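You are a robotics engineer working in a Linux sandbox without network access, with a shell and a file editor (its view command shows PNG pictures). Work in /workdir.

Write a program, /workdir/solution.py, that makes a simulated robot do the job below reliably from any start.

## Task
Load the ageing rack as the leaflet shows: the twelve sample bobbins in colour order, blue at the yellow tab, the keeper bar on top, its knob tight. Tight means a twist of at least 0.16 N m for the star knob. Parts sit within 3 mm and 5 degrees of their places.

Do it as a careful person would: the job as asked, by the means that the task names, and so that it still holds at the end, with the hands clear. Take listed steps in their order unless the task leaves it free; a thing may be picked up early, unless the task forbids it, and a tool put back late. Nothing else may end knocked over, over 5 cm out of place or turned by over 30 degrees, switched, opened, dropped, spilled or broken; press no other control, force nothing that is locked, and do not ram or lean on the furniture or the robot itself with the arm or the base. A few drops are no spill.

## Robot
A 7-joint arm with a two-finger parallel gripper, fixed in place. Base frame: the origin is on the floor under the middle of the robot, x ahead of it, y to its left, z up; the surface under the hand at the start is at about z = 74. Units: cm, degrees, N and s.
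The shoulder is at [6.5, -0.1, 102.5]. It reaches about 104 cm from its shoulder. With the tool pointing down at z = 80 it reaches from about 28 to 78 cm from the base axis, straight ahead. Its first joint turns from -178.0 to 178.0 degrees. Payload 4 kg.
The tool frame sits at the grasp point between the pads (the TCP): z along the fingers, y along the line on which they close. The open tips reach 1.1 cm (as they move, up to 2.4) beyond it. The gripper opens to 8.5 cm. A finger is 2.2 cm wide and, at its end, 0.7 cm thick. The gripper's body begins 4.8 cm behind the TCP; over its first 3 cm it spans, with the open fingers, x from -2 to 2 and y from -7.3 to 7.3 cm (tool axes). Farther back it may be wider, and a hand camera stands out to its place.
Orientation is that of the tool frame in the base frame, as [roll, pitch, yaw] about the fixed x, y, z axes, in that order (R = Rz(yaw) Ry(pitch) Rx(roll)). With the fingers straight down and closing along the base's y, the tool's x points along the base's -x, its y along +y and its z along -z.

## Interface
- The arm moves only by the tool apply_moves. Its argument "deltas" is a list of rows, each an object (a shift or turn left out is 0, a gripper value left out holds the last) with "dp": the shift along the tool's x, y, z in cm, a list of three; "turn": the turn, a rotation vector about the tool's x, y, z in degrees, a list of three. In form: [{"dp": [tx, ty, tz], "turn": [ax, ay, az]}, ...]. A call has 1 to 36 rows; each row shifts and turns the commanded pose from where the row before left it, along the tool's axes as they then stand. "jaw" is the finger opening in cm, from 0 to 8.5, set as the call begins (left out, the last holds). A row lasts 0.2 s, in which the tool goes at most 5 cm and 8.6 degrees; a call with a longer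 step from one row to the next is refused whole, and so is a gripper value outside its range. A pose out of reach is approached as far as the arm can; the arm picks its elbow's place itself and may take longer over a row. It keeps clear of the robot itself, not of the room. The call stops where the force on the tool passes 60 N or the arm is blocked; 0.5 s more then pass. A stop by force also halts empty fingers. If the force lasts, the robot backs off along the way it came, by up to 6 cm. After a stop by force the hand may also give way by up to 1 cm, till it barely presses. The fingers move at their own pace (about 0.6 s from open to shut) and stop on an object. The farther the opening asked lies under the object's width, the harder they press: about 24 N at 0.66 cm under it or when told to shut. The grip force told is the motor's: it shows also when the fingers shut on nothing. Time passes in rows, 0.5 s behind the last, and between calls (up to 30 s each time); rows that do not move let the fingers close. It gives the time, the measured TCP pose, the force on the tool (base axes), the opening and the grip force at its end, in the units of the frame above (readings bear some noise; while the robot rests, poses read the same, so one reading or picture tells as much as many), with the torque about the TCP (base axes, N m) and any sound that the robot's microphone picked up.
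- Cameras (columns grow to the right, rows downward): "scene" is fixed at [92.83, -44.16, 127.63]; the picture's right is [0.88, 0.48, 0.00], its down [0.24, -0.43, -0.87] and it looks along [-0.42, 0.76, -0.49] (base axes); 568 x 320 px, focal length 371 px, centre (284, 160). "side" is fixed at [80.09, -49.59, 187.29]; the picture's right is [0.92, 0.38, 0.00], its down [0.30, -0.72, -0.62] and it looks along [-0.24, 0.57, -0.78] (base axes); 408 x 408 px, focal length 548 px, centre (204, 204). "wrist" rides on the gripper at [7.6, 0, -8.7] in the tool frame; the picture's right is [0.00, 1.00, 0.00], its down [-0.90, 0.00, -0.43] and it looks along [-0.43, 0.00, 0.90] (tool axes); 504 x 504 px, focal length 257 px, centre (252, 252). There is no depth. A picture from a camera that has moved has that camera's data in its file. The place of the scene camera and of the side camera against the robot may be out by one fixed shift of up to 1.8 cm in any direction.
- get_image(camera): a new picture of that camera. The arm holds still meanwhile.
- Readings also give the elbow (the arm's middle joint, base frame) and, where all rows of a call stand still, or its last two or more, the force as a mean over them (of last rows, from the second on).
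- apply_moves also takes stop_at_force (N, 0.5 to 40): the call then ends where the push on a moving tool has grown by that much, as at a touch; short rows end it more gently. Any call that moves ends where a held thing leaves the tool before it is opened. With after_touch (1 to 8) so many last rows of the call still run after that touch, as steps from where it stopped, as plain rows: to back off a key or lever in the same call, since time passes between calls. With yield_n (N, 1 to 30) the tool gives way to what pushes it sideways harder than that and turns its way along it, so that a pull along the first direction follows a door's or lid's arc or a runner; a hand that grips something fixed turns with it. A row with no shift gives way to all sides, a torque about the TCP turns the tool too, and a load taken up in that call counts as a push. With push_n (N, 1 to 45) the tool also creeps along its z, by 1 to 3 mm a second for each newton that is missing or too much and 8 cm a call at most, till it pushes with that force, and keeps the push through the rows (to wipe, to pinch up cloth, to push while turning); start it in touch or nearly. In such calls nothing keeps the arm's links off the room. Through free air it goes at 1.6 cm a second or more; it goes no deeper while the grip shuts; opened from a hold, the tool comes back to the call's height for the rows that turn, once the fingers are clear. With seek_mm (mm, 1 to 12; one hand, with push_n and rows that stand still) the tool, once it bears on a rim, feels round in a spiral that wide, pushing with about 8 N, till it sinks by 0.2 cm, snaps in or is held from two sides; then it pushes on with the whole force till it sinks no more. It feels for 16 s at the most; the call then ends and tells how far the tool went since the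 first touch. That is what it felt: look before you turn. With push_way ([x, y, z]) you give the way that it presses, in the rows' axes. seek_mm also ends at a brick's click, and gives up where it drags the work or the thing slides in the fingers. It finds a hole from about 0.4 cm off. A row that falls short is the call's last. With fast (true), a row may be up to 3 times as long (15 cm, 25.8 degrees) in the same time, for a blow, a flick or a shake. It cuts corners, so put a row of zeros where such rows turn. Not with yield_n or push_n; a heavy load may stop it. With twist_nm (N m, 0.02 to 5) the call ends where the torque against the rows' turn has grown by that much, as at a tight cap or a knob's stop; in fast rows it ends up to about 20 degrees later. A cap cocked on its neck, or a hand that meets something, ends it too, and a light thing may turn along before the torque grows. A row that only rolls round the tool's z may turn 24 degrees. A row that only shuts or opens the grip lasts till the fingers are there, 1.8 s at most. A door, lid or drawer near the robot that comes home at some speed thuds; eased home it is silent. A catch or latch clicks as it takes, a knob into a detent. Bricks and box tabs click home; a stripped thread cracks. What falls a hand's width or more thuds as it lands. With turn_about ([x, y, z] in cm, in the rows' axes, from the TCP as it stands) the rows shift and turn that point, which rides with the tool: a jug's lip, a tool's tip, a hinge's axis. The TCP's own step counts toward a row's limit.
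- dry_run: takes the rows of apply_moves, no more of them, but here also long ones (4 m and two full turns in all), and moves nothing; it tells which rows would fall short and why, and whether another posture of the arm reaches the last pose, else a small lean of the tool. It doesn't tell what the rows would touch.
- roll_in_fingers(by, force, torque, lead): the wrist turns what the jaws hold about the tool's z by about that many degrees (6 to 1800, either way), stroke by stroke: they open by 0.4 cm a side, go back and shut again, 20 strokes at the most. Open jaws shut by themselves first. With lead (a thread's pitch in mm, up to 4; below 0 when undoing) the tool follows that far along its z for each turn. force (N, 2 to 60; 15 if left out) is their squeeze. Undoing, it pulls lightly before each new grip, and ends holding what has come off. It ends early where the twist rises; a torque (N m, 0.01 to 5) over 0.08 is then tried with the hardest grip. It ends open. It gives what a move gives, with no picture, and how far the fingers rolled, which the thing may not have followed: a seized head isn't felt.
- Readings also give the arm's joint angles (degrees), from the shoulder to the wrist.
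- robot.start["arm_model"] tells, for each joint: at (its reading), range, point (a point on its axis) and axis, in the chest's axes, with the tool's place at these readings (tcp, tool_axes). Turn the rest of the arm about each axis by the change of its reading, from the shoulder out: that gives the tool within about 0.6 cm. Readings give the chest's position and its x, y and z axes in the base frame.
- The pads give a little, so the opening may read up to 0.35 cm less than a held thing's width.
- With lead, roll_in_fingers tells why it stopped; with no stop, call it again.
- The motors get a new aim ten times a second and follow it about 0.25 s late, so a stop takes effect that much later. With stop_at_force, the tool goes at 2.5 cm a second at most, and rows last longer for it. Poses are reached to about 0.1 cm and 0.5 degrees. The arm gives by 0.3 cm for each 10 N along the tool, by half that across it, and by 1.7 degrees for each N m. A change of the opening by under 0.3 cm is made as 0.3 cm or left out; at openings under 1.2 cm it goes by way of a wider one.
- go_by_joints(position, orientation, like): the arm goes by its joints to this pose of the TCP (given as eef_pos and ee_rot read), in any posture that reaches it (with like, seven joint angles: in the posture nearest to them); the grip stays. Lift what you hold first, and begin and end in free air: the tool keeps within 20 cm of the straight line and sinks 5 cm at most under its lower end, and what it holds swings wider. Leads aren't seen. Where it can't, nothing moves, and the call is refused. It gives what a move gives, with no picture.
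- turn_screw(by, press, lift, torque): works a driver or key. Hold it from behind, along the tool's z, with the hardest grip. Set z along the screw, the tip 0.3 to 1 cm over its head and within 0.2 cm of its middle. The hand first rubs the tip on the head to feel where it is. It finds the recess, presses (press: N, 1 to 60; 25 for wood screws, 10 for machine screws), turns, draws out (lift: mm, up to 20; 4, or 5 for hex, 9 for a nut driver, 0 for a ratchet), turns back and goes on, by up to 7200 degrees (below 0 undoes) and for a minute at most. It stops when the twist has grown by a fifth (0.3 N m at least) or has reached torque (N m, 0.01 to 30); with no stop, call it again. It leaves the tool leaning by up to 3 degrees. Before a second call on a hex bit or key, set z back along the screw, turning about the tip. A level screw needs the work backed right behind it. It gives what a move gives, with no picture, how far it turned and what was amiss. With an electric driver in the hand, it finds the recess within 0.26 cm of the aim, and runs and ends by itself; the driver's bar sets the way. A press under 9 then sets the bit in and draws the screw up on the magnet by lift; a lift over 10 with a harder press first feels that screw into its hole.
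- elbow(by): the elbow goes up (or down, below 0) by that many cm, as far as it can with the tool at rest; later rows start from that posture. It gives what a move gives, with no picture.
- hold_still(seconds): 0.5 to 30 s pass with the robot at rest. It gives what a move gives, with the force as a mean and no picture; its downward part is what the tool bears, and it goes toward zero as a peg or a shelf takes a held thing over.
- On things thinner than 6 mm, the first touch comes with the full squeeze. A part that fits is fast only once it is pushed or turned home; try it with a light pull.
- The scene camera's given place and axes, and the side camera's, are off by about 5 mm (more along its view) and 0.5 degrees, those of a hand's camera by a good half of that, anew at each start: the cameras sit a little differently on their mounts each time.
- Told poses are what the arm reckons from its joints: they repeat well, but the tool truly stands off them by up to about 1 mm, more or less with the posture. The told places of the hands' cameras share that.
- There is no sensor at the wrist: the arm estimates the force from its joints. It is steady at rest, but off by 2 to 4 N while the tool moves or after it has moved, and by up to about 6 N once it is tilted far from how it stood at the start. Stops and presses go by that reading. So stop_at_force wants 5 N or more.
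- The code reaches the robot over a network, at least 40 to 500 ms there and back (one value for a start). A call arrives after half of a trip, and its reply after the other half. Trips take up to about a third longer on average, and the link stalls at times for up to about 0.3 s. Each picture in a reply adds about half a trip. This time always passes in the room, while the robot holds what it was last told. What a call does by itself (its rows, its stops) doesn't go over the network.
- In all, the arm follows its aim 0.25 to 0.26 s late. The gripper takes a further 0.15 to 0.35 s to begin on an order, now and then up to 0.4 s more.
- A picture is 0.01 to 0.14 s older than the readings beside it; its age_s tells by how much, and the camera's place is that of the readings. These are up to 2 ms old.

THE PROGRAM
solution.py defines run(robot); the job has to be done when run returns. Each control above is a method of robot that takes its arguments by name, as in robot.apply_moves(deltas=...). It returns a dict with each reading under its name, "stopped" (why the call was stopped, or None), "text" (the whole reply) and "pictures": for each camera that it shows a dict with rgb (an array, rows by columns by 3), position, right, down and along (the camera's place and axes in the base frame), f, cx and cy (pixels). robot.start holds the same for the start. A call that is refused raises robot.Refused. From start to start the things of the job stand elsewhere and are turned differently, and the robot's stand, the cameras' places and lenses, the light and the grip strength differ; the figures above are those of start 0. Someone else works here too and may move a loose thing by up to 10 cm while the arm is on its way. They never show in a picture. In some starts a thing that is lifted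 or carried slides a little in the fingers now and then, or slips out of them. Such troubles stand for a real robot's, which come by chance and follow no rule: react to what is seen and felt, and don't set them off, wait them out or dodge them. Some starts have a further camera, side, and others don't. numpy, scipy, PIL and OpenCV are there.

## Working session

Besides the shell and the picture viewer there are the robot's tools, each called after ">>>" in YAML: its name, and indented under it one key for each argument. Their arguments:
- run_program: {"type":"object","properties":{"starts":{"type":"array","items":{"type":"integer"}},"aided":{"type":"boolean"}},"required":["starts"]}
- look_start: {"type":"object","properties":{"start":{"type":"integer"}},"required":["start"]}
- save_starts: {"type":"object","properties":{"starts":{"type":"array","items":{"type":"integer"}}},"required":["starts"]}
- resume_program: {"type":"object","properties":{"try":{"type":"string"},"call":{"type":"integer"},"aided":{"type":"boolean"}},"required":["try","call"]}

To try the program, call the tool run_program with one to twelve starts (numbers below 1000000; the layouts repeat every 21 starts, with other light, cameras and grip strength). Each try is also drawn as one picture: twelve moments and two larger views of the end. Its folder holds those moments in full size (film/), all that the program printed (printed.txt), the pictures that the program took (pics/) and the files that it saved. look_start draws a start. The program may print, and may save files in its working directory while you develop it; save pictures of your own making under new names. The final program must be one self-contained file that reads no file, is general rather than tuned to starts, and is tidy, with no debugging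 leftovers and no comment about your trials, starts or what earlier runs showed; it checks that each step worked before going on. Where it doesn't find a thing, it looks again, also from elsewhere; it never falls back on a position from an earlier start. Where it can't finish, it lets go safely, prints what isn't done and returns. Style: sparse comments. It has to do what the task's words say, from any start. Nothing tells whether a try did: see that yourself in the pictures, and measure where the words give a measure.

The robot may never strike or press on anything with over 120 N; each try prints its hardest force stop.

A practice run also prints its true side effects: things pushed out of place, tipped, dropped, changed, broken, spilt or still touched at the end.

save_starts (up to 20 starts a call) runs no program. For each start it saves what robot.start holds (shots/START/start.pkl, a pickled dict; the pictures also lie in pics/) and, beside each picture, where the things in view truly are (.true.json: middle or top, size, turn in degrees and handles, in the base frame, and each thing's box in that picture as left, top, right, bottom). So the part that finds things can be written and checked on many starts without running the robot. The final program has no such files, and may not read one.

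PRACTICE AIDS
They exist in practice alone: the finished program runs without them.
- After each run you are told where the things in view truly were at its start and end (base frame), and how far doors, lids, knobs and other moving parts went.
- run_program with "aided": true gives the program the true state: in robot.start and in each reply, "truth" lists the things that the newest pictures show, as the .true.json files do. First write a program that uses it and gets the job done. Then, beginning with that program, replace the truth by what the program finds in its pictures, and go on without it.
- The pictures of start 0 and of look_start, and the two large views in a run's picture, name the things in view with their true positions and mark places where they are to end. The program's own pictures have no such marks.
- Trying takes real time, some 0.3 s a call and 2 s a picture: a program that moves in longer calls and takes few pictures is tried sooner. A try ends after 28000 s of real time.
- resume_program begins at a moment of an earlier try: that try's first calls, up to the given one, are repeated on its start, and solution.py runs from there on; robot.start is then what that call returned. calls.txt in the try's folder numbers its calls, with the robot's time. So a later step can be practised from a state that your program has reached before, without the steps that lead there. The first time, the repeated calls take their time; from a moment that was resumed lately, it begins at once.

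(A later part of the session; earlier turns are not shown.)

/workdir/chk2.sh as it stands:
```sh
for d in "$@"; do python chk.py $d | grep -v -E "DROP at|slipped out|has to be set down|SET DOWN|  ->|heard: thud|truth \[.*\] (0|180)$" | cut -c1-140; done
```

>>> run_program:
  starts: [3,4,5]
  aided: true

```text
start 3: the program ran to its end; ended at 4931 s after 1962 calls; force stops 0; side effects: none; picture: runs/020_start3/film.png
truly, at the start (base frame, cm): blue sample bobbin middle [72.6, 7.2, 75.8], turned -127.0 degrees; orange sample bobbin middle [39.0, 51.6, 75.8], turned -113.0 degrees; green sample bobbin middle [83.2, 12.1, 75.8], turned -147.0 degrees; brown sample bobbin middle [27.3, 54.6, 75.8], turned -146.0 degrees; grey sample bobbin middle [68.9, 14.9, 75.8], turned -123.0 degrees; white sample bobbin middle [21.8, 35.7, 75.8], turned 100.0 degrees; red sample bobbin middle [26.3, 64.4, 75.8], turned 163.0 degrees; black sample bobbin middle [76.5, -4.2, 75.8], turned -114.0 degrees; yellow sample bobbin middle [76.1, 19.5, 75.8], turned -55.0 degrees; purple sample bobbin middle [28.5, 43.5, 75.8], turned -8.0 degrees; pink sample bobbin middle [62.2, 7.5, 75.8], turned -107.0 degrees; teal sample bobbin middle [19.4, 48.2, 75.8], turned -48.0 degrees; keeper bar middle [39.1, 21.5, 75.6], turned -49.0 degrees; star knob middle [53.9, 1.7, 75.0], turned -113.0 degrees; ageing rack middle [51.6, 30.4, 77.2], turned -45.0 degrees
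truly, at the end (base frame, cm): blue sample bobbin middle [45.0, 42.2, 77.0], turned 45.0 degrees; orange sample bobbin middle [48.9, 38.2, 77.0], turned -161.0 degrees; green sample bobbin middle [52.9, 34.3, 77.0], turned -158.0 degrees; brown sample bobbin middle [56.9, 30.3, 77.0], turned -129.0 degrees; grey sample bobbin middle [60.8, 26.3, 77.0], turned 22.0 degrees; white sample bobbin middle [62.6, 22.9, 79.5], turned -18.0 degrees; red sample bobbin middle [26.3, 64.4, 75.8], turned 163.0 degrees; black sample bobbin middle [76.5, -4.2, 75.8], turned -114.0 degrees; yellow sample bobbin middle [76.2, 19.5, 75.8], turned -56.0 degrees; purple sample bobbin middle [28.5, 43.5, 75.8], turned -8.0 degrees; pink sample bobbin middle [62.2, 7.5, 75.8], turned -107.0 degrees; teal sample bobbin middle [19.4, 48.2, 75.8], turned -48.0 degrees; keeper bar middle [37.6, 20.2, 75.6], turned -29.0 degrees; star knob middle [53.9, 1.7, 75.0], turned -113.0 degrees; ageing rack middle [51.6, 30.4, 77.2], turned -45.0 degrees; leaflet middle [66.4, 59.5, 87.3], turned -48.0 degrees
Stopped: the white bobbin could not be fitted. Not fitted: white bobbin, red bobbin, black bobbin, yellow bobbin, purple bobbin, pink bobbin, teal bobbin, keeper bar, knob.

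start 4: the program ran to its end; ended at 1924 s after 1090 calls; force stops 0; side effects: none; picture: runs/020_start4/film.png
truly, at the start (base frame, cm): blue sample bobbin middle [65.5, 8.2, 75.8], turned -61.0 degrees; orange sample bobbin middle [35.0, 57.3, 75.8], turned -69.0 degrees; green sample bobbin middle [85.3, 7.9, 75.8], turned -141.0 degrees; brown sample bobbin middle [21.9, 57.6, 75.8], turned -13.0 degrees; grey sample bobbin middle [67.9, -9.8, 75.8], turned 49.0 degrees; white sample bobbin middle [25.1, 36.9, 75.8], turned -152.0 degrees; red sample bobbin middle [24.3, 69.2, 75.8], turned 79.0 degrees; black sample bobbin middle [75.8, 3.4, 75.8], turned -70.0 degrees; yellow sample bobbin middle [75.7, 21.6, 75.8], turned -3.0 degrees; purple sample bobbin middle [30.6, 42.6, 75.8], turned -139.0 degrees; pink sample bobbin middle [58.2, -3.2, 75.8], turned -137.0 degrees; teal sample bobbin middle [16.1, 45.7, 75.8], turned 154.0 degrees; keeper bar middle [39.6, 20.3, 75.6], turned -42.0 degrees; star knob middle [53.6, 4.0, 75.0], turned -96.0 degrees; ageing rack middle [51.6, 30.4, 77.2], turned -45.0 degrees
truly, at the end (base frame, cm): blue sample bobbin middle [45.5, 42.4, 77.0], turned -98.0 degrees; orange sample bobbin middle [49.3, 38.3, 77.0], turned -126.0 degrees; green sample bobbin middle [53.2, 34.2, 77.0], turned 135.0 degrees; brown sample bobbin middle [57.0, 30.2, 77.0], turned -162.0 degrees; grey sample bobbin middle [60.9, 26.1, 77.0], turned 9.0 degrees; white sample bobbin middle [64.7, 22.0, 77.0], turned -129.0 degrees; red sample bobbin middle [40.3, 37.4, 77.0], turned 12.0 degrees; black sample bobbin middle [44.1, 33.4, 77.0], turned -92.0 degrees; yellow sample bobbin middle [47.9, 29.3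, 77.0], turned -135.0 degrees; purple sample bobbin middle [51.8, 25.2, 77.0], turned -40.0 degrees; pink sample bobbin middle [55.6, 21.1, 77.0], turned -121.0 degrees; teal sample bobbin middle [59.5, 17.1, 77.0], turned -53.0 degrees; keeper bar middle [43.8, 23.4, 75.0], turned -45.0 degrees; star knob middle [53.6, 4.0, 75.0], turned -96.0 degrees; ageing rack middle [51.8, 30.4, 77.2], turned -47.0 degrees; leaflet middle [66.2, 57.6, 87.3], turned -35.0 degrees
Stopped: the keeper bar could not be fitted. Not fitted: keeper bar, knob.

start 5: the program ran to its end; ended at 5270 s after 2473 calls; force stops 0; side effects: none; picture: runs/020_start5/film.png
truly, at the start (base frame, cm): blue sample bobbin middle [57.2, 8.3, 75.8], turned -136.0 degrees; orange sample bobbin middle [38.4, 56.4, 75.8], turned -178.0 degrees; green sample bobbin middle [82.4, 11.4, 75.8], turned 137.0 degrees; brown sample bobbin middle [20.3, 54.7, 75.8], turned 124.0 degrees; grey sample bobbin middle [54.2, -0.1, 75.8], turned 98.0 degrees; white sample bobbin middle [29.5, 41.5, 75.8], turned -152.0 degrees; red sample bobbin middle [32.2, 64.1, 75.8], turned 7.0 degrees; black sample bobbin middle [66.7, -2.2, 75.8], turned -118.0 degrees; yellow sample bobbin middle [75.6, 21.2, 75.8], turned 128.0 degrees; purple sample bobbin middle [28.1, 51.9, 75.8], turned 24.0 degrees; pink sample bobbin middle [67.8, 8.2, 75.8], turned -135.0 degrees; teal sample bobbin middle [13.0, 50.7, 75.8], turned -20.0 degrees; keeper bar middle [39.2, 20.9, 75.6], turned -45.0 degrees; star knob middle [46.4, 3.7, 75.0], turned -43.0 degrees; ageing rack middle [51.6, 30.4, 77.2], turned -45.0 degrees
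truly, at the end (base frame, cm): blue sample bobbin middle [49.7, 46.7, 77.0], turned -133.0 degrees; orange sample bobbin middle [52.8, 42.0, 77.0], turned 128.0 degrees; green sample bobbin middle [55.9, 37.3, 77.0], turned 21.0 degrees; brown sample bobbin middle [58.9, 32.7, 77.0], turned 45.0 degrees; grey sample bobbin middle [62.0, 28.0, 77.0], turned 61.0 degrees; white sample bobbin middle [65.1, 23.3, 77.0], turned 39.0 degrees; red sample bobbin middle [43.7, 42.8, 77.0], turned -102.0 degrees; black sample bobbin middle [46.8, 38.1, 77.0], turned 166.0 degrees; yellow sample bobbin middle [49.9, 33.4, 77.0], turned 132.0 degrees; purple sample bobbin middle [53.0, 28.7, 77.0], turned -111.0 degrees; pink sample bobbin middle [56.0, 24.0, 77.0], turned -175.0 degrees; teal sample bobbin middle [59.1, 19.3, 77.0], turned -102.0 degrees; keeper bar middle [54.4, 33.0, 79.2], turned -57.0 degrees; star knob middle [54.4, 33.0, 80.6], turned 100.0 degrees; ageing rack middle [53.9, 33.9, 77.2], turned -57.0 degrees; leaflet middle [60.7, 60.5, 87.3], turned -44.0 degrees
The rack is loaded and its knob is tight.
```

```bash
cd /workdir; sh chk2.sh runs/020_start3 | awk 'NR<=62'
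```

```text
== runs/020_start3
30 rack [52.4  29.75 75.12] -45.02 [-0.01 -0.14  0.33 -0.11 -0.17 -0.22] 106
87 search blue 1.89 [57.1 27.5 76.9] [-0.01 -0.03 -1.  ]
142 search orange 1.89 [46.3 42.9 80.5] [-0.03  0.01 -1.  ]
199 search green 1.46 [70.8 19.3 76.1] [ 0.98  0.2  -0.08]
201   truth [20.3  5.6  1.1] 90
202 grasp green ((8.12, -0.17), ([ 28.,  32., -28.])) ((1.1), (5.4, False)) 
208 RETRY green a finger met something
230 search green 1.39 [70.8 19.4 76. ] [-0.98 -0.22  0.01]
232   truth [20.3  5.6  1.1] 90
233 grasp green ((8.12, 0.18), ([-77.,  35.,   0.])) ((2.29), (4.6, False)) 
268 search green 1.57 [71.   3.4 76.1] [ 0.95  0.31 -0.08]
270   truth [31.7 -5.5  1.1] 90
271 grasp green ((2.96, 2.01), ([ 5., 44., 17.])) ((0.76), (6.6000000000000005, False)) 
280 UNTANGLE [-17.  54. -10. 105.  56. -26. -36.]
288 UNTANGLE [ 35.  71.  60.  48. 154. -80. -86.]
294 UNTANGLE [  85.   19.   45.  120.  158.  -39. -162.]
296   . 404.4 [ 31.87  30.52 111.92] hl [45.  9.  0.]  ... } out of reach, approached as far as the arm can: row 2 (row 2: the arm would mee
326 STRAYS [[78.2, 1.3, 75.7]]
327 RETRY green it is no longer there
409 search brown 1.63 [53.1 33.6 80.5] [-0.02  0.   -1.  ]
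467 search grey 0.95 [71.5 36.8 76.3] [-0.65  0.76  0.02]
478 search grey 1.09 [71.6 36.9 76.1] [ 0.69 -0.72 -0.05]
491 search grey 0.87 [71.  36.3 75.8] [ 0.67 -0.74 -0.02]
502 search grey 1.12 [71.6 36.8 76.1] [-0.67  0.74  0.05]
516 search grey 0.5 [29.4 32.7 77.5] [ 0.67 -0.74  0.03]
529 search grey 0.5 [54.4  1.8 77. ] [-0.76 -0.63  0.17]
540 search grey 0.38 [18.8 77.6 76.6] [ 0.64 -0.62 -0.45]
551 search grey 0.75 [71.6 37.1 75.8] [-0.69  0.72  0.01]
561 search grey 1.29 [71.5 36.9 76. ] [-0.69  0.72  0.08]
572 search grey 1.13 [71.6 36.9 76.1] [-0.67  0.74  0.06]
585 search grey 0.5 [12.6 80.5 77.2] [-0.65 -0.68 -0.32]
586   truth [ 8.4 18.6  1.1] 90
587 grasp grey ((4.68, 0.44), ([-41., -12.,  38.])) ((1.91), (6.6000000000000005, False)) 
595 travel (3.62, 1.77, 5.0, None)
597   . 822.1 [31.05 56.71 82.35] hl [-26.  60.  -0.]  ... } out of reach, approached as far as the arm can: row 7 (row 7: joint 4 at its en
598 RETRY grey the arm was held up
600 UNTANGLE [ 28.  78.  -1.   3.  -2.  95. -69.]
601   . 824.0 [71.11 35.95 97.92] hl [-41.  -1.   5.]  ... } out of reach, approached as far as the arm can: row 2 (row 2: joint 4 at its en
670 search grey 0.85 [38.8 62.2 75.9] [ 0.89  0.45 -0.  ]
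682 search grey 1.44 [38.2 63.5 76. ] [-0.89 -0.45 -0.02]
684   truth [-34.   13.7   1.1] 90
685 grasp grey ((2.79, 2.82), ([23., 45.,  3.])) ((0.78), (6.6000000000000005, False)) 
778 search white 1.06 [34.2 34.3 76.6] [-0.66 -0.57 -0.49]
791 search white 0.93 [35.2 27.3 78.4] [ 0.75  0.65 -0.09]
804 search white 1.05 [34.1 34.2 76.5] [-0.66 -0.6  -0.44]
817 search white 1.14 [34.1 34.3 76.6] [-0.65 -0.61 -0.45]
829 search white 1.07 [34.2 34.2 76.5] [0.66 0.6  0.46]
842 search white 0.97 [60.3 14.9 78.2] [-0.7   0.7   0.12]
855 search white 0.9 [48.6 11.3 79.2] [0.75 0.66 0.03]
866 search white 0.96 [44.6 28.7 76.5] [-0.7  -0.68 -0.23]
878 search white 0.4 [45.3 70.3 82.3] [ 0.64 -0.7   0.33]
889 search white 0.17 [81.  26.3 77.4] [-0.65 -0.64 -0.41]
899 search white 0.7 [61.2 26.9 80.2] [-0.2  -0.28 -0.94]
911 search white 0.59 [-5.5 81.2 77.1] [-0.58  0.52  0.63]
912   truth [-16.2  -9.7   1.6] 65
913 grasp white ((2.82, 1.05), ([ 44., -15.,   2.])) ((1.06), (5.4, False)) 
984 search white 0.92 [49.5 24.3 77.5] [ 0.71  0.7  -0.07]
996 search white 0.94 [47.1 12.2 78.4] [-0.74 -0.66  0.12]
1007 search white 1.05 [44.4 28.5 77. ] [0.69 0.68 0.25]
1020 search white 0.96 [34.9 27.7 78.5] [ 0.75  0.65 -0.12]
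1033 search white 0.91 [30.  32.  76.8] [ 0.54 -0.61 -0.58]
```

```bash
cd /workdir && ls && ls runs | tail -20 && wc -l src/*.py && cat src/a_core.py
```

```text
__pycache__
ba0.py
cal.pkl
callat.py
chk.py
chk2.sh
col.pkl
ds.py
ds2.py
exp_base.py
lib.py
mk.sh
mkr.py
mks.sh
nav.py
pics
runs
shots
solution.py
src
src_v0
src_v1
src_v2
start0
t1.py
t10.py
t11.py
t12.py
t13.py
t14.py
t15.py
t2.py
t3.py
t4.py
t5.py
t6.py
t7.py
t8.py
t9.py
t_err.py
t_ff.py
t_fv.py
t_hand.py
t_kv.py
t_ly.py
t_prof.py
t_q.py
t_rk.py
t_seat.py
t_sv.py
tools_view.py
v
x_start1.npy
012_start28
013_start28
013_start29
013_start30
013_start31
013_start32
013_start33
014_start2
014_start3
014_start4
015_start2
015_start3
015_start4
016_start2
017_start2
018_start2
019_start2
020_start3
020_start4
020_start5
  283 src/a_core.py
  326 src/b_view.py
  206 src/c_parts.py
  751 src/d_job.py
  115 src/x_aided.py
  109 src/x_drop.py
   12 src/x_knob.py
   54 src/x_stress.py
   16 src/z_trace.py
 1872 total
"""Load the ageing rack: twelve bobbins in colour order, the keeper bar, the star knob."""
import contextlib
import itertools

import cv2
import numpy as np
from scipy import ndimage
from scipy.optimize import least_squares, linear_sum_assignment
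from scipy.spatial.transform import Rotation

UP = np.array([0.0, 0.0, 1.0])
ORDER = ("blue", "orange", "green", "brown", "grey", "white",
         "red", "black", "yellow", "purple", "pink", "teal")

# Sizes in cm. The rack's frame: origin on the plate under the stud, x away from the tab.
TABLE_GUESS = 74.0
PLATE = (17.5, 7.8, 1.2)
SPINDLES = np.array([[5.6 * (k % 6 - 2.5), 3.6 if k < 6 else -3.6, 0.0] for k in range(12)])
SPINDLE_H, PIN_H, PIN_X = 3.3, 5.2, 11.2
BOBBIN_R, BOBBIN_H, WINDING_R, BORE_R, GROOVES = 2.2, 3.6, 1.95, 0.52, (0.92, 1.85)
BAR = (16.5, 2.2, 0.8)
BAR_REST, BAR_HOLE_R = 1.2, 0.46
KNOB_R, KNOB_LOBE, KNOB_H, HUB_R, THREAD_R = 1.83, 0.125, 2.0, 1.15, 0.33
CARD_LEAN, CARDS = np.radians(28), ((21.0, 26.5), (10.0, 23.1))

CAMERA = np.array([7.6, 0.0, -8.7])
UPPER_ARM, FOREARM, WRIST = 42.1, 31.4, 31.0
LEAN = 25.0  # at this lean of the tool the hand camera looks straight down
SAG = 2.0  # room kept under a carried part in case it slides in the fingers
TORQUE = 0.28


class Failed(Exception):
    """The job can't go on."""


class Retry(Exception):
    """A step went wrong; the part has to be looked for anew."""


def flat(angle):
    return np.array([np.cos(np.radians(angle)), np.sin(np.radians(angle)), 0.0])


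def unit(vectors):
    return vectors / np.maximum(np.linalg.norm(vectors, axis=-1, keepdims=True), 1e-9)


def turn(vector):
    return Rotation.from_rotvec(vector, degrees=True).as_matrix()


def yawed(angle):
    return turn(UP * angle)


def tipped(axis):
    """The shortest turn that takes the vertical to an axis."""
    return Rotation.align_vectors([axis], [UP])[0].as_matrix()


def wrap(angle, period=360.0):
    return (angle + period / 2) % period - period / 2


def bearing(vector):
    return float(np.degrees(np.arctan2(vector[1], vector[0])))


def between(a, b):
    return float(np.degrees(np.arctan2(np.linalg.norm(np.cross(a, b)), np.dot(a, b))))


def swing(axes, other):
    return float(np.degrees(Rotation.from_matrix(axes.T @ other).magnitude()))


def apart(a, b):
    return float(np.hypot(a[0] - b[0], a[1] - b[1]))


def at_height(point, z):
    return np.array([point[0], point[1], z])


def attitude(head, lean, roll=0.0):
    """Tool axes with the camera on the side `head` and the fingers leaning that way."""
    return Rotation.from_euler("ZYX", [head, -lean, 180 + roll], degrees=True).as_matrix()


def way_up(axes):
    """The steepest way on which open fingers can come and go: square to the line on which they close."""
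    return unit(UP - axes[:, 1] * axes[2, 1])


# ---------------------------------------------------------------- clearance

def tip_reach(opening):
    """How far the finger tips stand beyond the TCP."""
    return np.sqrt(5.75 ** 2 - (opening / 2 - 0.55) ** 2) - 3.3


def hand_shape(opening):
    """Spheres (x, y, z, radius) in the tool frame that cover the hand and the wrist."""
    tip, half = tip_reach(opening), opening / 2
    outline = ((0.35, 0.75), (1.0, 0.8), (1.8, 1.2), (2.6, 1.7), (3.5, 2.3), (4.3, 2.9), (5.0, 3.1), (5.6, 3.1))
    finger = [(x * (0.75 if back < 2 else 1.0), half + y, tip - back, 0.37)
              for back, thick in outline for y in np.arange(thick - 0.35, 0.3, -0.8) for x in (-1, 0, 1)]
    finger += [(x, half + 0.75 + t * (0.55 - half), tip - 4.45 - t * (3.3 + tip), 0.6)
               for t in (0, 0.15, 0.3, 0.5) for x in (-1.35, 0, 1.35)]
    finger += [(0, 5.3, -6.5, 2.0), (0, 5.2, -8.5, 2.0), (0, 2.3, -6.6, 2.0), (6.0, 3.0, -15.5, 2.4)]
    body = [(8.1, 0, -9.9, 2.1), (5.2, 0, -11.5, 1.4), (-4.6, 0, -10.0, 2.3), (0, 0, -10.5, 4.0)]
    return np.vstack([finger, np.multiply(finger, [1, -1, 1, 1]), body, [(0, 0, -z, 4.9) for z in range(15, 32, 4)]])


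def dots(points, radius=0.1):
    return np.c_[points, np.full(len(points), radius)]


def depth(spheres, axes):
    """How far a shape hangs below the TCP."""
    return float((spheres[:, 3] - spheres[:, :3] @ axes[2]).max())


def outside(*gaps):
    gaps = np.array(gaps)
    return np.linalg.norm(np.maximum(gaps, 0), axis=0) + np.minimum(gaps.max(0), 0)


def drum(centre, axes, radius, half):
    """A cylinder, as the function that gives the distances of points from it."""
    def distance(points):
        x, y, z = ((points - centre) @ axes).T
        return outside(np.hypot(x, y) - radius, abs(z) - half)
    return distance


def box(centre, axes, halves):
    return lambda points: outside(*(abs((points - centre) @ axes) - halves).T)


def wedge(foot, yaw, half_x, height):
    """A card that leans back from the middle of its lower edge, with its stand."""
    axes = yawed(yaw)

    def distance(points):
        x, y, z = ((points - foot) @ axes).T
        front = z * np.sin(CARD_LEAN) - y * np.cos(CARD_LEAN)
        return outside(abs(x) - half_x, np.maximum(front, y - 0.75 * height), z - height)
    return distance


def distances(points, solids):
    return np.min([solid(points) for solid in solids], axis=0)


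def clearance(poses, spheres, solids):
    if not solids:
        return np.inf
    points = np.concatenate([p + spheres[:, :3] @ axes.T for p, axes in poses])
    return float((distances(points, solids) - np.tile(spheres[:, 3], len(poses))).min())


# ---------------------------------------------------------------- the arm

class Arm:
    """Keeps the commanded pose (p, axes) and the last reading."""

    def __init__(self, robot):
        self.robot = robot
        self.reading = robot.start
        self.p, self.axes = self.measured()
        first_joint = robot.start["arm_model"]["point"][0]
        self.shoulder = np.array(robot.start["chest position"]) + at_height(first_joint, 0.0)

    def measured(self):
        axes = Rotation.from_euler("xyz", self.reading["ee_rot"], degrees=True).as_matrix()
        return np.array(self.reading["eef_pos"], float), axes

    @property
    def width(self):
        return self.reading["gripper_width"]

    @property
    def tangled(self):
        """Whether the joints have drifted far from their usual posture."""
        q = self.reading["joint angles"]
        return q[5] < 0 or max(abs(q[0] - self.azimuth(self.p)), abs(q[2]), abs(q[4])) > 105

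    def azimuth(self, p):
        return bearing(p - self.shoulder)

    def stance(self, p, axes):
        """A pose's heading, within half a turn of the arm's own, its lean and its roll."""
        azimuth = self.azimuth(p)
        return np.array([azimuth + wrap(bearing(axes[:, 0]) - azimuth), np.degrees(np.arcsin(axes[2, 0])),
                         np.degrees(np.arctan2(-axes[2, 1], -axes[2, 2]))])

    def strain(self, p, axes):
        """How awkward a pose is with the elbow up: 0 at ease, infinite out of reach."""
        arm = p - WRIST * axes[:, 2] - self.shoulder
        span, radius = np.linalg.norm(arm), np.hypot(arm[0], arm[1])
        if not 27.5 < span < 72.3 or radius < 14:
            return np.inf
        along = (span ** 2 + UPPER_ARM ** 2 - FOREARM ** 2) / (2 * span)
        above = unit(np.cross(arm, np.cross(UP, arm)))
        forearm = arm * (1 - along / span) - above * np.sqrt(UPPER_ARM ** 2 - along ** 2)
        bend = between(forearm, axes[:, 2])
        twist = between(np.cross(axes[:, 2], forearm), axes[:, 1])
        excess = [(28 - bend) / 25, (12 - bend) / 3, (bend - 104) / 6, (twist - 135) / 25, (span - 69.5) / 4,
                  (31 - span) / 4, (20 - radius) / 8]
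        return float(np.maximum(excess, 0).sum())

    def rows(self, poses, step):
        rows, p, axes = [], self.p, self.axes
        for goal, goal_axes in poses:
            spin = Rotation.from_matrix(axes.T @ goal_axes).as_rotvec(degrees=True)
            n = int(max(1, np.ceil(np.linalg.norm(goal - p) / step), np.ceil(np.linalg.norm(spin) / 8.4)))
            for k in range(n):
                shift = (axes @ turn(spin * k / n)).T @ (goal - p) / n
                rows.append({"dp": shift.tolist(), "turn": (spin / n).tolist()})
            p, axes = goal, goal_axes
        return rows

    def run(self, rows, **options):
        """Runs rows; tells whether they all ran."""
        for first in range(0, len(rows), 36):
            part = rows[first:first + 36]
            self.reading = self.robot.apply_moves(deltas=part, **options)
            for row in part:
                self.p = self.p + self.axes @ row["dp"]
                self.axes = self.axes @ turn(row["turn"])
            trace(self, options)
            p, axes = self.measured()
            if self.reading["stopped"] or "push_n" in options:
                self.p, self.axes = p, axes
                return not self.reading["stopped"]
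            if np.linalg.norm(p - self.p) > 1.0 or swing(axes, self.axes) > 4:
                self.p, self.axes = p, axes
                return False
        return True

    def follow(self, poses, step=4.0, **options):
        return self.run(self.rows(poses, step), **options)

    def shift(self, by, step=3.0, **options):
        return self.follow([(self.p + by, self.axes)], step, **options)

    def aim(self, p, axes, step=3.0, **options):
        """Moves by what the measured pose lacks of a goal."""
        now, now_axes = self.measured()
        return self.follow([(self.p + p - now, axes @ now_axes.T @ self.axes)], step, **options)

    def rest(self, count=1, **options):
        return self.run([{"dp": [0.0] * 3, "turn": [0.0] * 3}] * count, **options)

    def grip(self, opening):
        self.rest(jaw=float(opening))

    def call(self, control, **arguments):
        """Uses a control that picks its own motion."""
        self.reading = getattr(self.robot, control)(**arguments)
        self.p, self.axes = self.measured()
        trace(self, {control: arguments})

    def by_joints(self, p, head, lean):
        azimuth = self.azimuth(p)
        self.call("go_by_joints", position=p.tolist(), like=[azimuth, 10, 0, 90, 0, 55, wrap(head - azimuth)],
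                  orientation=Rotation.from_matrix(attitude(head, lean)).as_euler("xyz", degrees=True).tolist())

    def raise_elbow(self):
        across = unit(np.cross(UP, self.p - WRIST * self.axes[:, 2] - self.shoulder))
        if abs((np.array(self.reading["elbow"]) - self.shoulder) @ across) > 14:
            self.call("elbow", by=25)


def glide(stops, step):
    """Poses along straight lines through stops (p, stance), at most a step apart."""
    poses = []
    for (p0, stance0), (p1, stance1) in zip(stops, stops[1:]):
        n = int(np.ceil(max(np.linalg.norm(p1 - p0), np.linalg.norm(stance1 - stance0) / 2) / step - 0.1))
        poses += [(p0 + (p1 - p0) * k / n, attitude(*(stance0 + (stance1 - stance0) * k / n))) for k in range(1, n + 1)]
    return poses or [(stops[-1][0], attitude(*stops[-1][1]))]
```

```bash
cd /workdir && cat src/b_view.py
```

```text
# ---------------------------------------------------------------- pictures

def hand_mask(opening):
    """The pixels of the hand camera that the gripper covers."""
    tip, half = tip_reach(opening), opening / 2
    links = [([(half, tip), (half + 0.8, tip), (half, tip - 3.8), (half + 0.8, tip - 3.8)], 1.1),
             ([(half + 0.7, tip - 0.9), (half + 1.4, tip - 2.0), (half + 0.1, tip - 4.4), (half + 3.2, tip - 4.8),
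               (half + 3.2, tip - 5.6)], 1.3),
             ([(half + 0.1, tip - 4.1), (half + 1.4, tip - 4.1), (0.5, -7.6), (2.4, -8.0)], 2.0),
             ([(half + 2.0, tip - 4.8), (half + 3.3, tip - 4.8), (5.4, -8.6), (7.4, -8.4)], 1.1),
             ([(0.0, -6.5), (3.2, -6.6), (0.0, -8.6), (4.0, -8.6)], 2.1)]
    axes = np.array([[0, 1, 0], [-0.903, 0, -0.43], [-0.43, 0, 0.903]])
    mask = np.zeros((504, 504), np.uint8)
    for corners, depth in links:
        for side in (-1, 1):
            q = (np.array([(x, side * y, z) for y, z in corners for x in (-depth, depth)]) - CAMERA) @ axes.T
            cv2.fillConvexPoly(mask, cv2.convexHull(np.int32(252 + 256.7 * q[:, :2] / q[:, 2:])), 1)
    mask[408:] = 1
    return mask


class View:
    """A picture of the hand camera."""

    def __init__(self, picture, opening, mount):
        self.rgb = np.asarray(picture["rgb"], np.float32) / 255
        self.lab = cv2.cvtColor(self.rgb, cv2.COLOR_RGB2Lab)
        self.told = (np.array(picture["position"], float),
                     np.array([picture[k] for k in ("right", "down", "along")], float).T)
        self.f, self.middle = picture["f"], np.array([picture["cx"], picture["cy"]]) - 0.5
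        hand = cv2.resize(hand_mask(opening), self.rgb.shape[1::-1], interpolation=cv2.INTER_NEAREST)
        dark = (self.lab[..., 0] < 22).astype(np.uint8)
        hand |= cv2.dilate(hand, disc(14)) & dark if opening > 4.8 or opening < 3 else 0
        self.free = 1 - cv2.dilate(hand, disc(4)).astype(np.float32)
        self.free[:2], self.free[:, :2], self.free[:, -2:] = 0, 0, 0
        self.mount(mount)

    def mount(self, error):
        """Applies the error of the camera's mounting: a shift and a turn in its own axes."""
        position, axes = self.told
        self.position, self.axes = position + axes @ error[:3], axes @ turn(error[3:])

    def project(self, points):
        q = (points - self.position) @ self.axes
        return self.middle + self.f * q[..., :2] / np.maximum(q[..., 2:], 0.01)

    def scale(self, point):
        return self.f / max(float((point - self.position) @ self.axes[:, 2]), 1.0)

    def sees(self, points):
        return sample(self.free, self.project(points)) > 0.99

    def colours(self, points):
        return sample(self.lab, self.project(points))


def disc(radius):
    return cv2.getStructuringElement(cv2.MORPH_ELLIPSE, (2 * radius + 1, 2 * radius + 1))


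def sample(image, pixels, method=cv2.INTER_LINEAR):
    shape = pixels.shape[:-1]
    grid = np.clip(pixels.reshape(-1, 2), -9, 9999).astype(np.float32)
    count = len(grid)
    grid = np.concatenate([grid, np.zeros((-count % 512 or 512, 2), np.float32)]).reshape(-1, 512, 2)
    values = cv2.remap(image, grid, None, method)
    return values.reshape(-1, *image.shape[2:])[:count].reshape(shape + image.shape[2:])


def patch(centre, axes, half_x, half_y, cell):
    """Points of a grid in the plane of the first two axes."""
    x, y = np.meshgrid(np.arange(-round(half_x / cell), round(half_x / cell) + 1) * cell,
                       np.arange(-round(half_y / cell), round(half_y / cell) + 1) * cell)
    return centre + x[..., None] * axes[:, 0] + y[..., None] * axes[:, 1]


def edge_field(lab, blur, floor):
    """Per pixel the doubled angle of the colour gradient as (cos, sin), fading out below `floor`."""
    smooth = cv2.GaussianBlur(lab, (0, 0), blur)
    gx, gy = (cv2.Sobel(smooth, cv2.CV_32F, *d) / 8 for d in ((1, 0), (0, 1)))
    xx, yy, xy = (gx * gx).sum(2), (gy * gy).sum(2), (gx * gy).sum(2)
    return np.dstack([xx - yy, 2 * xy]) / (xx + yy + floor ** 2)[..., None]


class Plan:
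    """The edges that several views agree on in a plane, level unless axes are given."""

    def __init__(self, views, centre, half, cell=0.16, axes=np.eye(3)):
        self.cell, self.points = cell, patch(centre, axes, *np.broadcast_to(half, 2), cell)
        total, squares, seen = 0.0, 0.0, 0.0
        for view in views:
            pixels = view.project(self.points)
            free = cv2.erode(sample(view.free, pixels), disc(2))
            field = edge_field(sample(view.lab, pixels), 0.8, 2.0) * free[..., None]
            total, squares, seen = total + field, squares + (field ** 2).sum(2), seen + free
        self.field = total / np.maximum(seen, 1)[..., None]
        self.agreement = ((total ** 2).sum(2) - squares) / np.maximum(seen * (seen - 1), 2)

    def match(self, points, tangents):
        """How well a flat outline fits at each place, 1 at best."""
        size = int(np.abs(points[:, :2]).max() / self.cell) + 2
        kernel = np.zeros((2 * size + 1, 2 * size + 1, 2), np.float32)
        column, row = (np.rint(points[:, :2] / self.cell).astype(int) + size).T
        angle = 2 * np.arctan2(tangents[:, 1], tangents[:, 0])
        np.add.at(kernel, (row, column), -np.c_[np.cos(angle), np.sin(angle)] / len(points))
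        return sum(cv2.filter2D(self.field[..., k], -1, kernel[..., k], borderType=cv2.BORDER_CONSTANT)
                   for k in range(2))

    def search(self, outline, yaws, least, spacing):
        """The best fits of an outline as (score, centre, yaw), best first."""
        points, tangents = outline
        scores = np.array([self.match(points @ yawed(yaw).T, tangents @ yawed(yaw).T) for yaw in yaws])
        best = scores.max(0)
        peaks = (best > least) & (best == ndimage.maximum_filter(best, int(2 * spacing / self.cell)))
        found = [(float(best[i, j]), self.points[i, j], float(yaws[scores[:, i, j].argmax()]))
                 for i, j in np.argwhere(peaks)]
        return sorted(found, key=lambda item: -item[0])


# ---------------------------------------------------------------- outlines

def ring(radius, count, z=0.0, x=0.0, lobe=0.0):
    angle = (np.arange(count) + 0.5) * 2 * np.pi / count
    out = np.c_[np.cos(angle), np.sin(angle), np.zeros(count)]
    r, r_dash = radius + lobe * np.cos(5 * angle), -5 * lobe * np.sin(5 * angle)
    tangents = np.cross(UP, out) * r[:, None] + out * r_dash[:, None]
    return out * r[:, None] + [x, 0, z], tangents / np.linalg.norm(tangents, axis=1)[:, None]


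def rectangle(half_x, half_y, pitch, z=0.0):
    corners = np.array([[1, -1, 0], [1, 1, 0], [-1, 1, 0], [-1, -1, 0]]) * [half_x, half_y, 0] + UP * z
    sides = []
    for a, b in zip(corners, np.roll(corners, -1, 0)):
        length = np.linalg.norm(b - a)
        t = np.linspace(0.3, length - 0.3, int(length / pitch))[:, None] / length
        sides.append((a + (b - a) * t, np.tile((b - a) / length, (len(t), 1))))
    return joined(*sides)


def joined(*outlines):
    return tuple(np.concatenate(part) for part in zip(*outlines))


class Shape:
    """A part's edges about its middle. Each is (outline, face, outer): the face is +1 above and -1 below,
    and an outer edge also shows from the side."""

    def __init__(self, radius, half, edges):
        self.radius, self.half = radius, half
        self.points, self.tangents = joined(*[outline for outline, _, _ in edges])
        self.face = np.concatenate([np.full(len(outline[0]), face) for outline, face, _ in edges])
        self.outer = np.concatenate([np.full(len(outline[0]), outer) for outline, _, outer in edges])
        self.top = self.points[self.face > 0], self.tangents[self.face > 0]

    def visible(self, eye):
        rays = unit(eye - self.points)
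        from_side = (rays * np.cross(self.tangents, UP)).sum(1) > 0.12
        return (rays[:, 2] * self.face > np.where(self.outer, 0.05, 0.3)) | (self.outer & from_side)


BOBBIN = Shape(BOBBIN_R, BOBBIN_H / 2, [
    (ring(radius, count, face * (BOBBIN_H / 2 - 0.1)), face, outer)
    for face in (1, -1) for radius, count, outer in ((BOBBIN_R, 56, True), (BORE_R, 28, False))])
KNOB = Shape(KNOB_R, KNOB_H / 2, [
    (ring(KNOB_R, 60, 0.95, lobe=KNOB_LOBE), 1, True), (ring(KNOB_R, 60, -0.4, lobe=KNOB_LOBE), -1, True),
    (ring(HUB_R, 32, -1.0), -1, False)])
KEEPER = Shape(BAR[1], BAR[2] / 2, [
    edge for face in (1, -1) for edge in [(rectangle(BAR[0], BAR[1], 0.6, face * BAR[2] / 2), face, True)]
    + [(ring(BAR_HOLE_R, 20, face * BAR[2] / 2, x), face, False) for x in (-PIN_X, 0, PIN_X)]])
RACK = Shape(PLATE[1], PLATE[2] / 2, [(rectangle(PLATE[0], PLATE[1], 0.5), 1, True)])


def find_edges(view, points, tangents, reach):
    """For each outline point: the nearest strong edge across it, as pixel, normal and strength."""
    pixels = view.project(points)
    along = view.project(points + 0.02 * tangents) - pixels
    along /= np.maximum(np.linalg.norm(along, axis=1, keepdims=True), 1e-9)
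    normals = along[:, ::-1] * [1, -1]
    offsets = np.arange(-reach - 1, reach + 1.01, 0.25)
    line = pixels[:, None] + offsets[:, None] * normals[:, None]
    profile = sum(sample(view.lab, line + along[:, None] * k) for k in (-1, 0, 1)) / 3
    slope_ = np.linalg.norm(ndimage.gaussian_filter1d(profile, 2.4, axis=1, order=1, mode="nearest"), axis=2) * 4
    inner = slope_[:, 1:-1]
    peaks = inner * (inner >= slope_[:, :-2]) * (inner > slope_[:, 2:])
    best = (np.sqrt(peaks) * np.exp(-0.5 * (offsets[1:-1] / reach) ** 2)).argmax(1) + 1
    rows = np.arange(len(points))
    a, b, c = slope_[rows, best - 1], slope_[rows, best], slope_[rows, best + 1]
    shift = offsets[best] + 0.125 * np.clip((a - c) / np.minimum(a - 2 * b + c, -1e-6), -1, 1)
    return pixels + shift[:, None] * normals, normals, peaks[rows, best - 1]


def fit_part(views, part, centre, axes, freedom, reach=0.3):
    """Fits a part's edges to the views. The rows of `freedom` are the motions allowed, each a shift and
    a turn of likely size. Gives centre, axes and the share of the visible outline that lies on edges."""
    freedom, x, support = np.asarray(freedom, float), np.zeros(len(freedom)), 0.0

    def posed(x):
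        motion = x @ freedom
        return centre + motion[:3], turn(motion[3:]) @ axes

    for shrink in (1.0, 0.6, 0.35, 0.0, 0.0):
        c, r = posed(x)
        matches = []
        for view in views:
            shown = part.visible((view.position - c) @ r) & view.sees(c + part.points @ r.T)
            if shown.sum() > 8:
                pixels = max(1.5, shrink * reach * view.scale(c))
                points = part.points[shown]
                matches.append((view, points, *find_edges(view, c + points @ r.T, part.tangents[shown] @ r.T, pixels)))
        if not matches:
            return centre, axes, 0.0
        strength = np.concatenate([m[4] for m in matches])
        weight = strength / np.hypot(strength, 4.0)

        def gaps(x):
            c, r = posed(x)
            return np.concatenate([((view.project(c + points @ r.T) - found) * normals).sum(1)
                                   for view, points, found, normals, _ in matches])

        soft = max(0.4, 0.3 * pixels)
        for _ in range(4):
            gap = gaps(x)
            jacobian = np.array([gaps(x + step) - gap for step in np.eye(len(x)) * 1e-3]).T / 1e-3
            w = weight ** 2 / (1 + (gap / soft) ** 2)
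            x = x - np.linalg.solve(jacobian.T * w @ jacobian + np.eye(len(x)), jacobian.T * w @ gap + x)
        support = float(np.mean(np.minimum(strength / 2.5, 1) * (np.abs(gaps(x)) < 0.9)))
    return (*posed(x), support)


def grooves(view, centre, axes):
    """How plainly the grooves in a bobbin's top show at a pose, 1 at best."""
    contrast = []
    for radius in GROOVES:
        rings = [centre + ring(radius + side, 60, BOBBIN.half * np.sign(axes[2, 2]))[0] @ axes.T
                 for side in (-0.09, 0, 0.09)]
        inner, line, outer = (np.log(view.colours(points)[:, 0] + 3) for points in rings)
        contrast.append(np.clip(5 * (inner + outer - 2 * line), -1, 1) * view.sees(rings[1]))
    return float(np.mean(contrast))


def motions(shifts=(), turns=()):
    return np.array([[*v, 0, 0, 0] for v in shifts] + [[0, 0, 0, *v] for v in turns], float)


LEVEL = motions(np.eye(3)[:2])
LEVEL_TURN = motions(np.eye(3)[:2], [UP * 10])
LOOSE = motions(np.eye(3), np.eye(3) * 15)


# ---------------------------------------------------------------- the rack

# Where the ink of each spindle's number has its centre, on the plate.
NUMBERS = SPINDLES + [0, -3.16, 0] + np.array([
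    [-0.01, -0.05], [-0.01, -0.03], [0.03, 0.02], [0.05, 0.00], [0.00, 0.03], [-0.02, 0.00],
    [0.01, 0.13], [0.00, 0.01], [0.01, 0.03], [0.07, 0.00], [0.00, -0.03], [0.02, 0.00]]) @ np.eye(3)[:2]


def read_numbers(view, origin, axes):
    """The numbers that show clean in a view, as (index, pixel)."""
    found, cell = [], 0.05
    for k, place in enumerate(NUMBERS):
        centre = origin + axes @ place
        half_x = 0.78 if k >= 9 else 0.52
        for _ in range(3):
            points = patch(centre, axes, 1.3, 1.0, cell)
            x, y = np.moveaxis((points - centre) @ axes[:, :2], -1, 0)
            inside = (abs(x) < half_x) & (abs(y) < 0.62)
            grey = view.colours(points)[..., 0]
            paper = cv2.morphologyEx(grey, cv2.MORPH_CLOSE, np.ones((13, 13), np.uint8))
            ink = np.clip((paper - grey) / (paper + 2), 0, 1)
            ink = np.clip(ink - 0.25 * ink[inside].max(), 0, 1)
            mass = (ink * inside).sum()
            if mass < 1.5 or not view.sees(points[inside]).all():
                break
            centre = (points * (ink * inside)[..., None]).sum((0, 1)) / mass
        else:
            border = (abs(x) < half_x + 0.16) & (abs(y) < 0.7) & ~inside
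            height = np.sqrt((ink * inside * y * y).sum() / mass)
            even = paper[inside | border].min() > 0.72 * paper[inside].max()
            if even and (ink * border).sum() < 0.05 * mass and 0.19 < height < 0.36:
                found.append((k, view.project(centre)))
    return found


def spot_rack(views, centre):
    """A first pose (origin, yaw) of the rack from its outline and the yellow tab, or None."""
    plan = Plan(views, at_height(centre, TABLE_GUESS + PLATE[2]), 42, 0.25)
    best = None
    for score, origin, yaw in plan.search(RACK.top, np.arange(0, 180, 1.5), 0.35, 3)[:6]:
        for way in (yaw - 180, yaw):
            tab, plate = (patch(origin + yawed(way) @ [x, 4.5, 0], yawed(way), 0.4, 2, 0.4) for x in (-18.5, -16.6))
            yellow = [np.median(v.colours(tab)[..., 2]) - np.median(v.colours(plate)[..., 2])
                      for v in views if v.sees(tab).all()]
            if yellow and np.median(yellow) > 16 and (best is None or score > best[0]):
                best = (score, origin, way)
    return best and best[1:]


def fit_rack(views, origin, yaw, mount, calibrate):
    """Adjusts the rack's pose, and if asked the camera's mounting, to the numbers. Also gives how many agree."""
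    x = np.r_[mount, origin, yaw]
    for soft in (1.5, 0.5, 0.3):
        for view in views:
            view.mount(x[:6])
        marks = [(view, read_numbers(view, x[6:9], yawed(x[9]))) for view in views]
        marks = [(view, NUMBERS[[k for k, _ in found]], np.array([p for _, p in found]))
                 for view, found in marks if found]
        if not marks:
            return origin, yaw, mount, 0

        def gaps(x):
            for view in views:
                view.mount(x[:6])
            return np.concatenate([view.project(x[6:9] + places @ yawed(x[9]).T) - pixels
                                   for view, places, pixels in marks])

        def residuals(x):
            gap = gaps(x).ravel()
            robust = np.sign(gap) * np.sqrt(np.log1p((gap / soft) ** 2)) * soft / 0.4
            drift = x[:6] / 0.27 if calibrate else (x[:6] - mount) / 0.002
            return np.r_[robust, drift, (x[8] - TABLE_GUESS - PLATE[2]) / 0.15]

        x = least_squares(residuals, x).x
    return x[6:9], x[9], x[:6], int((np.linalg.norm(gaps(x), axis=1) < 0.8).sum())
```

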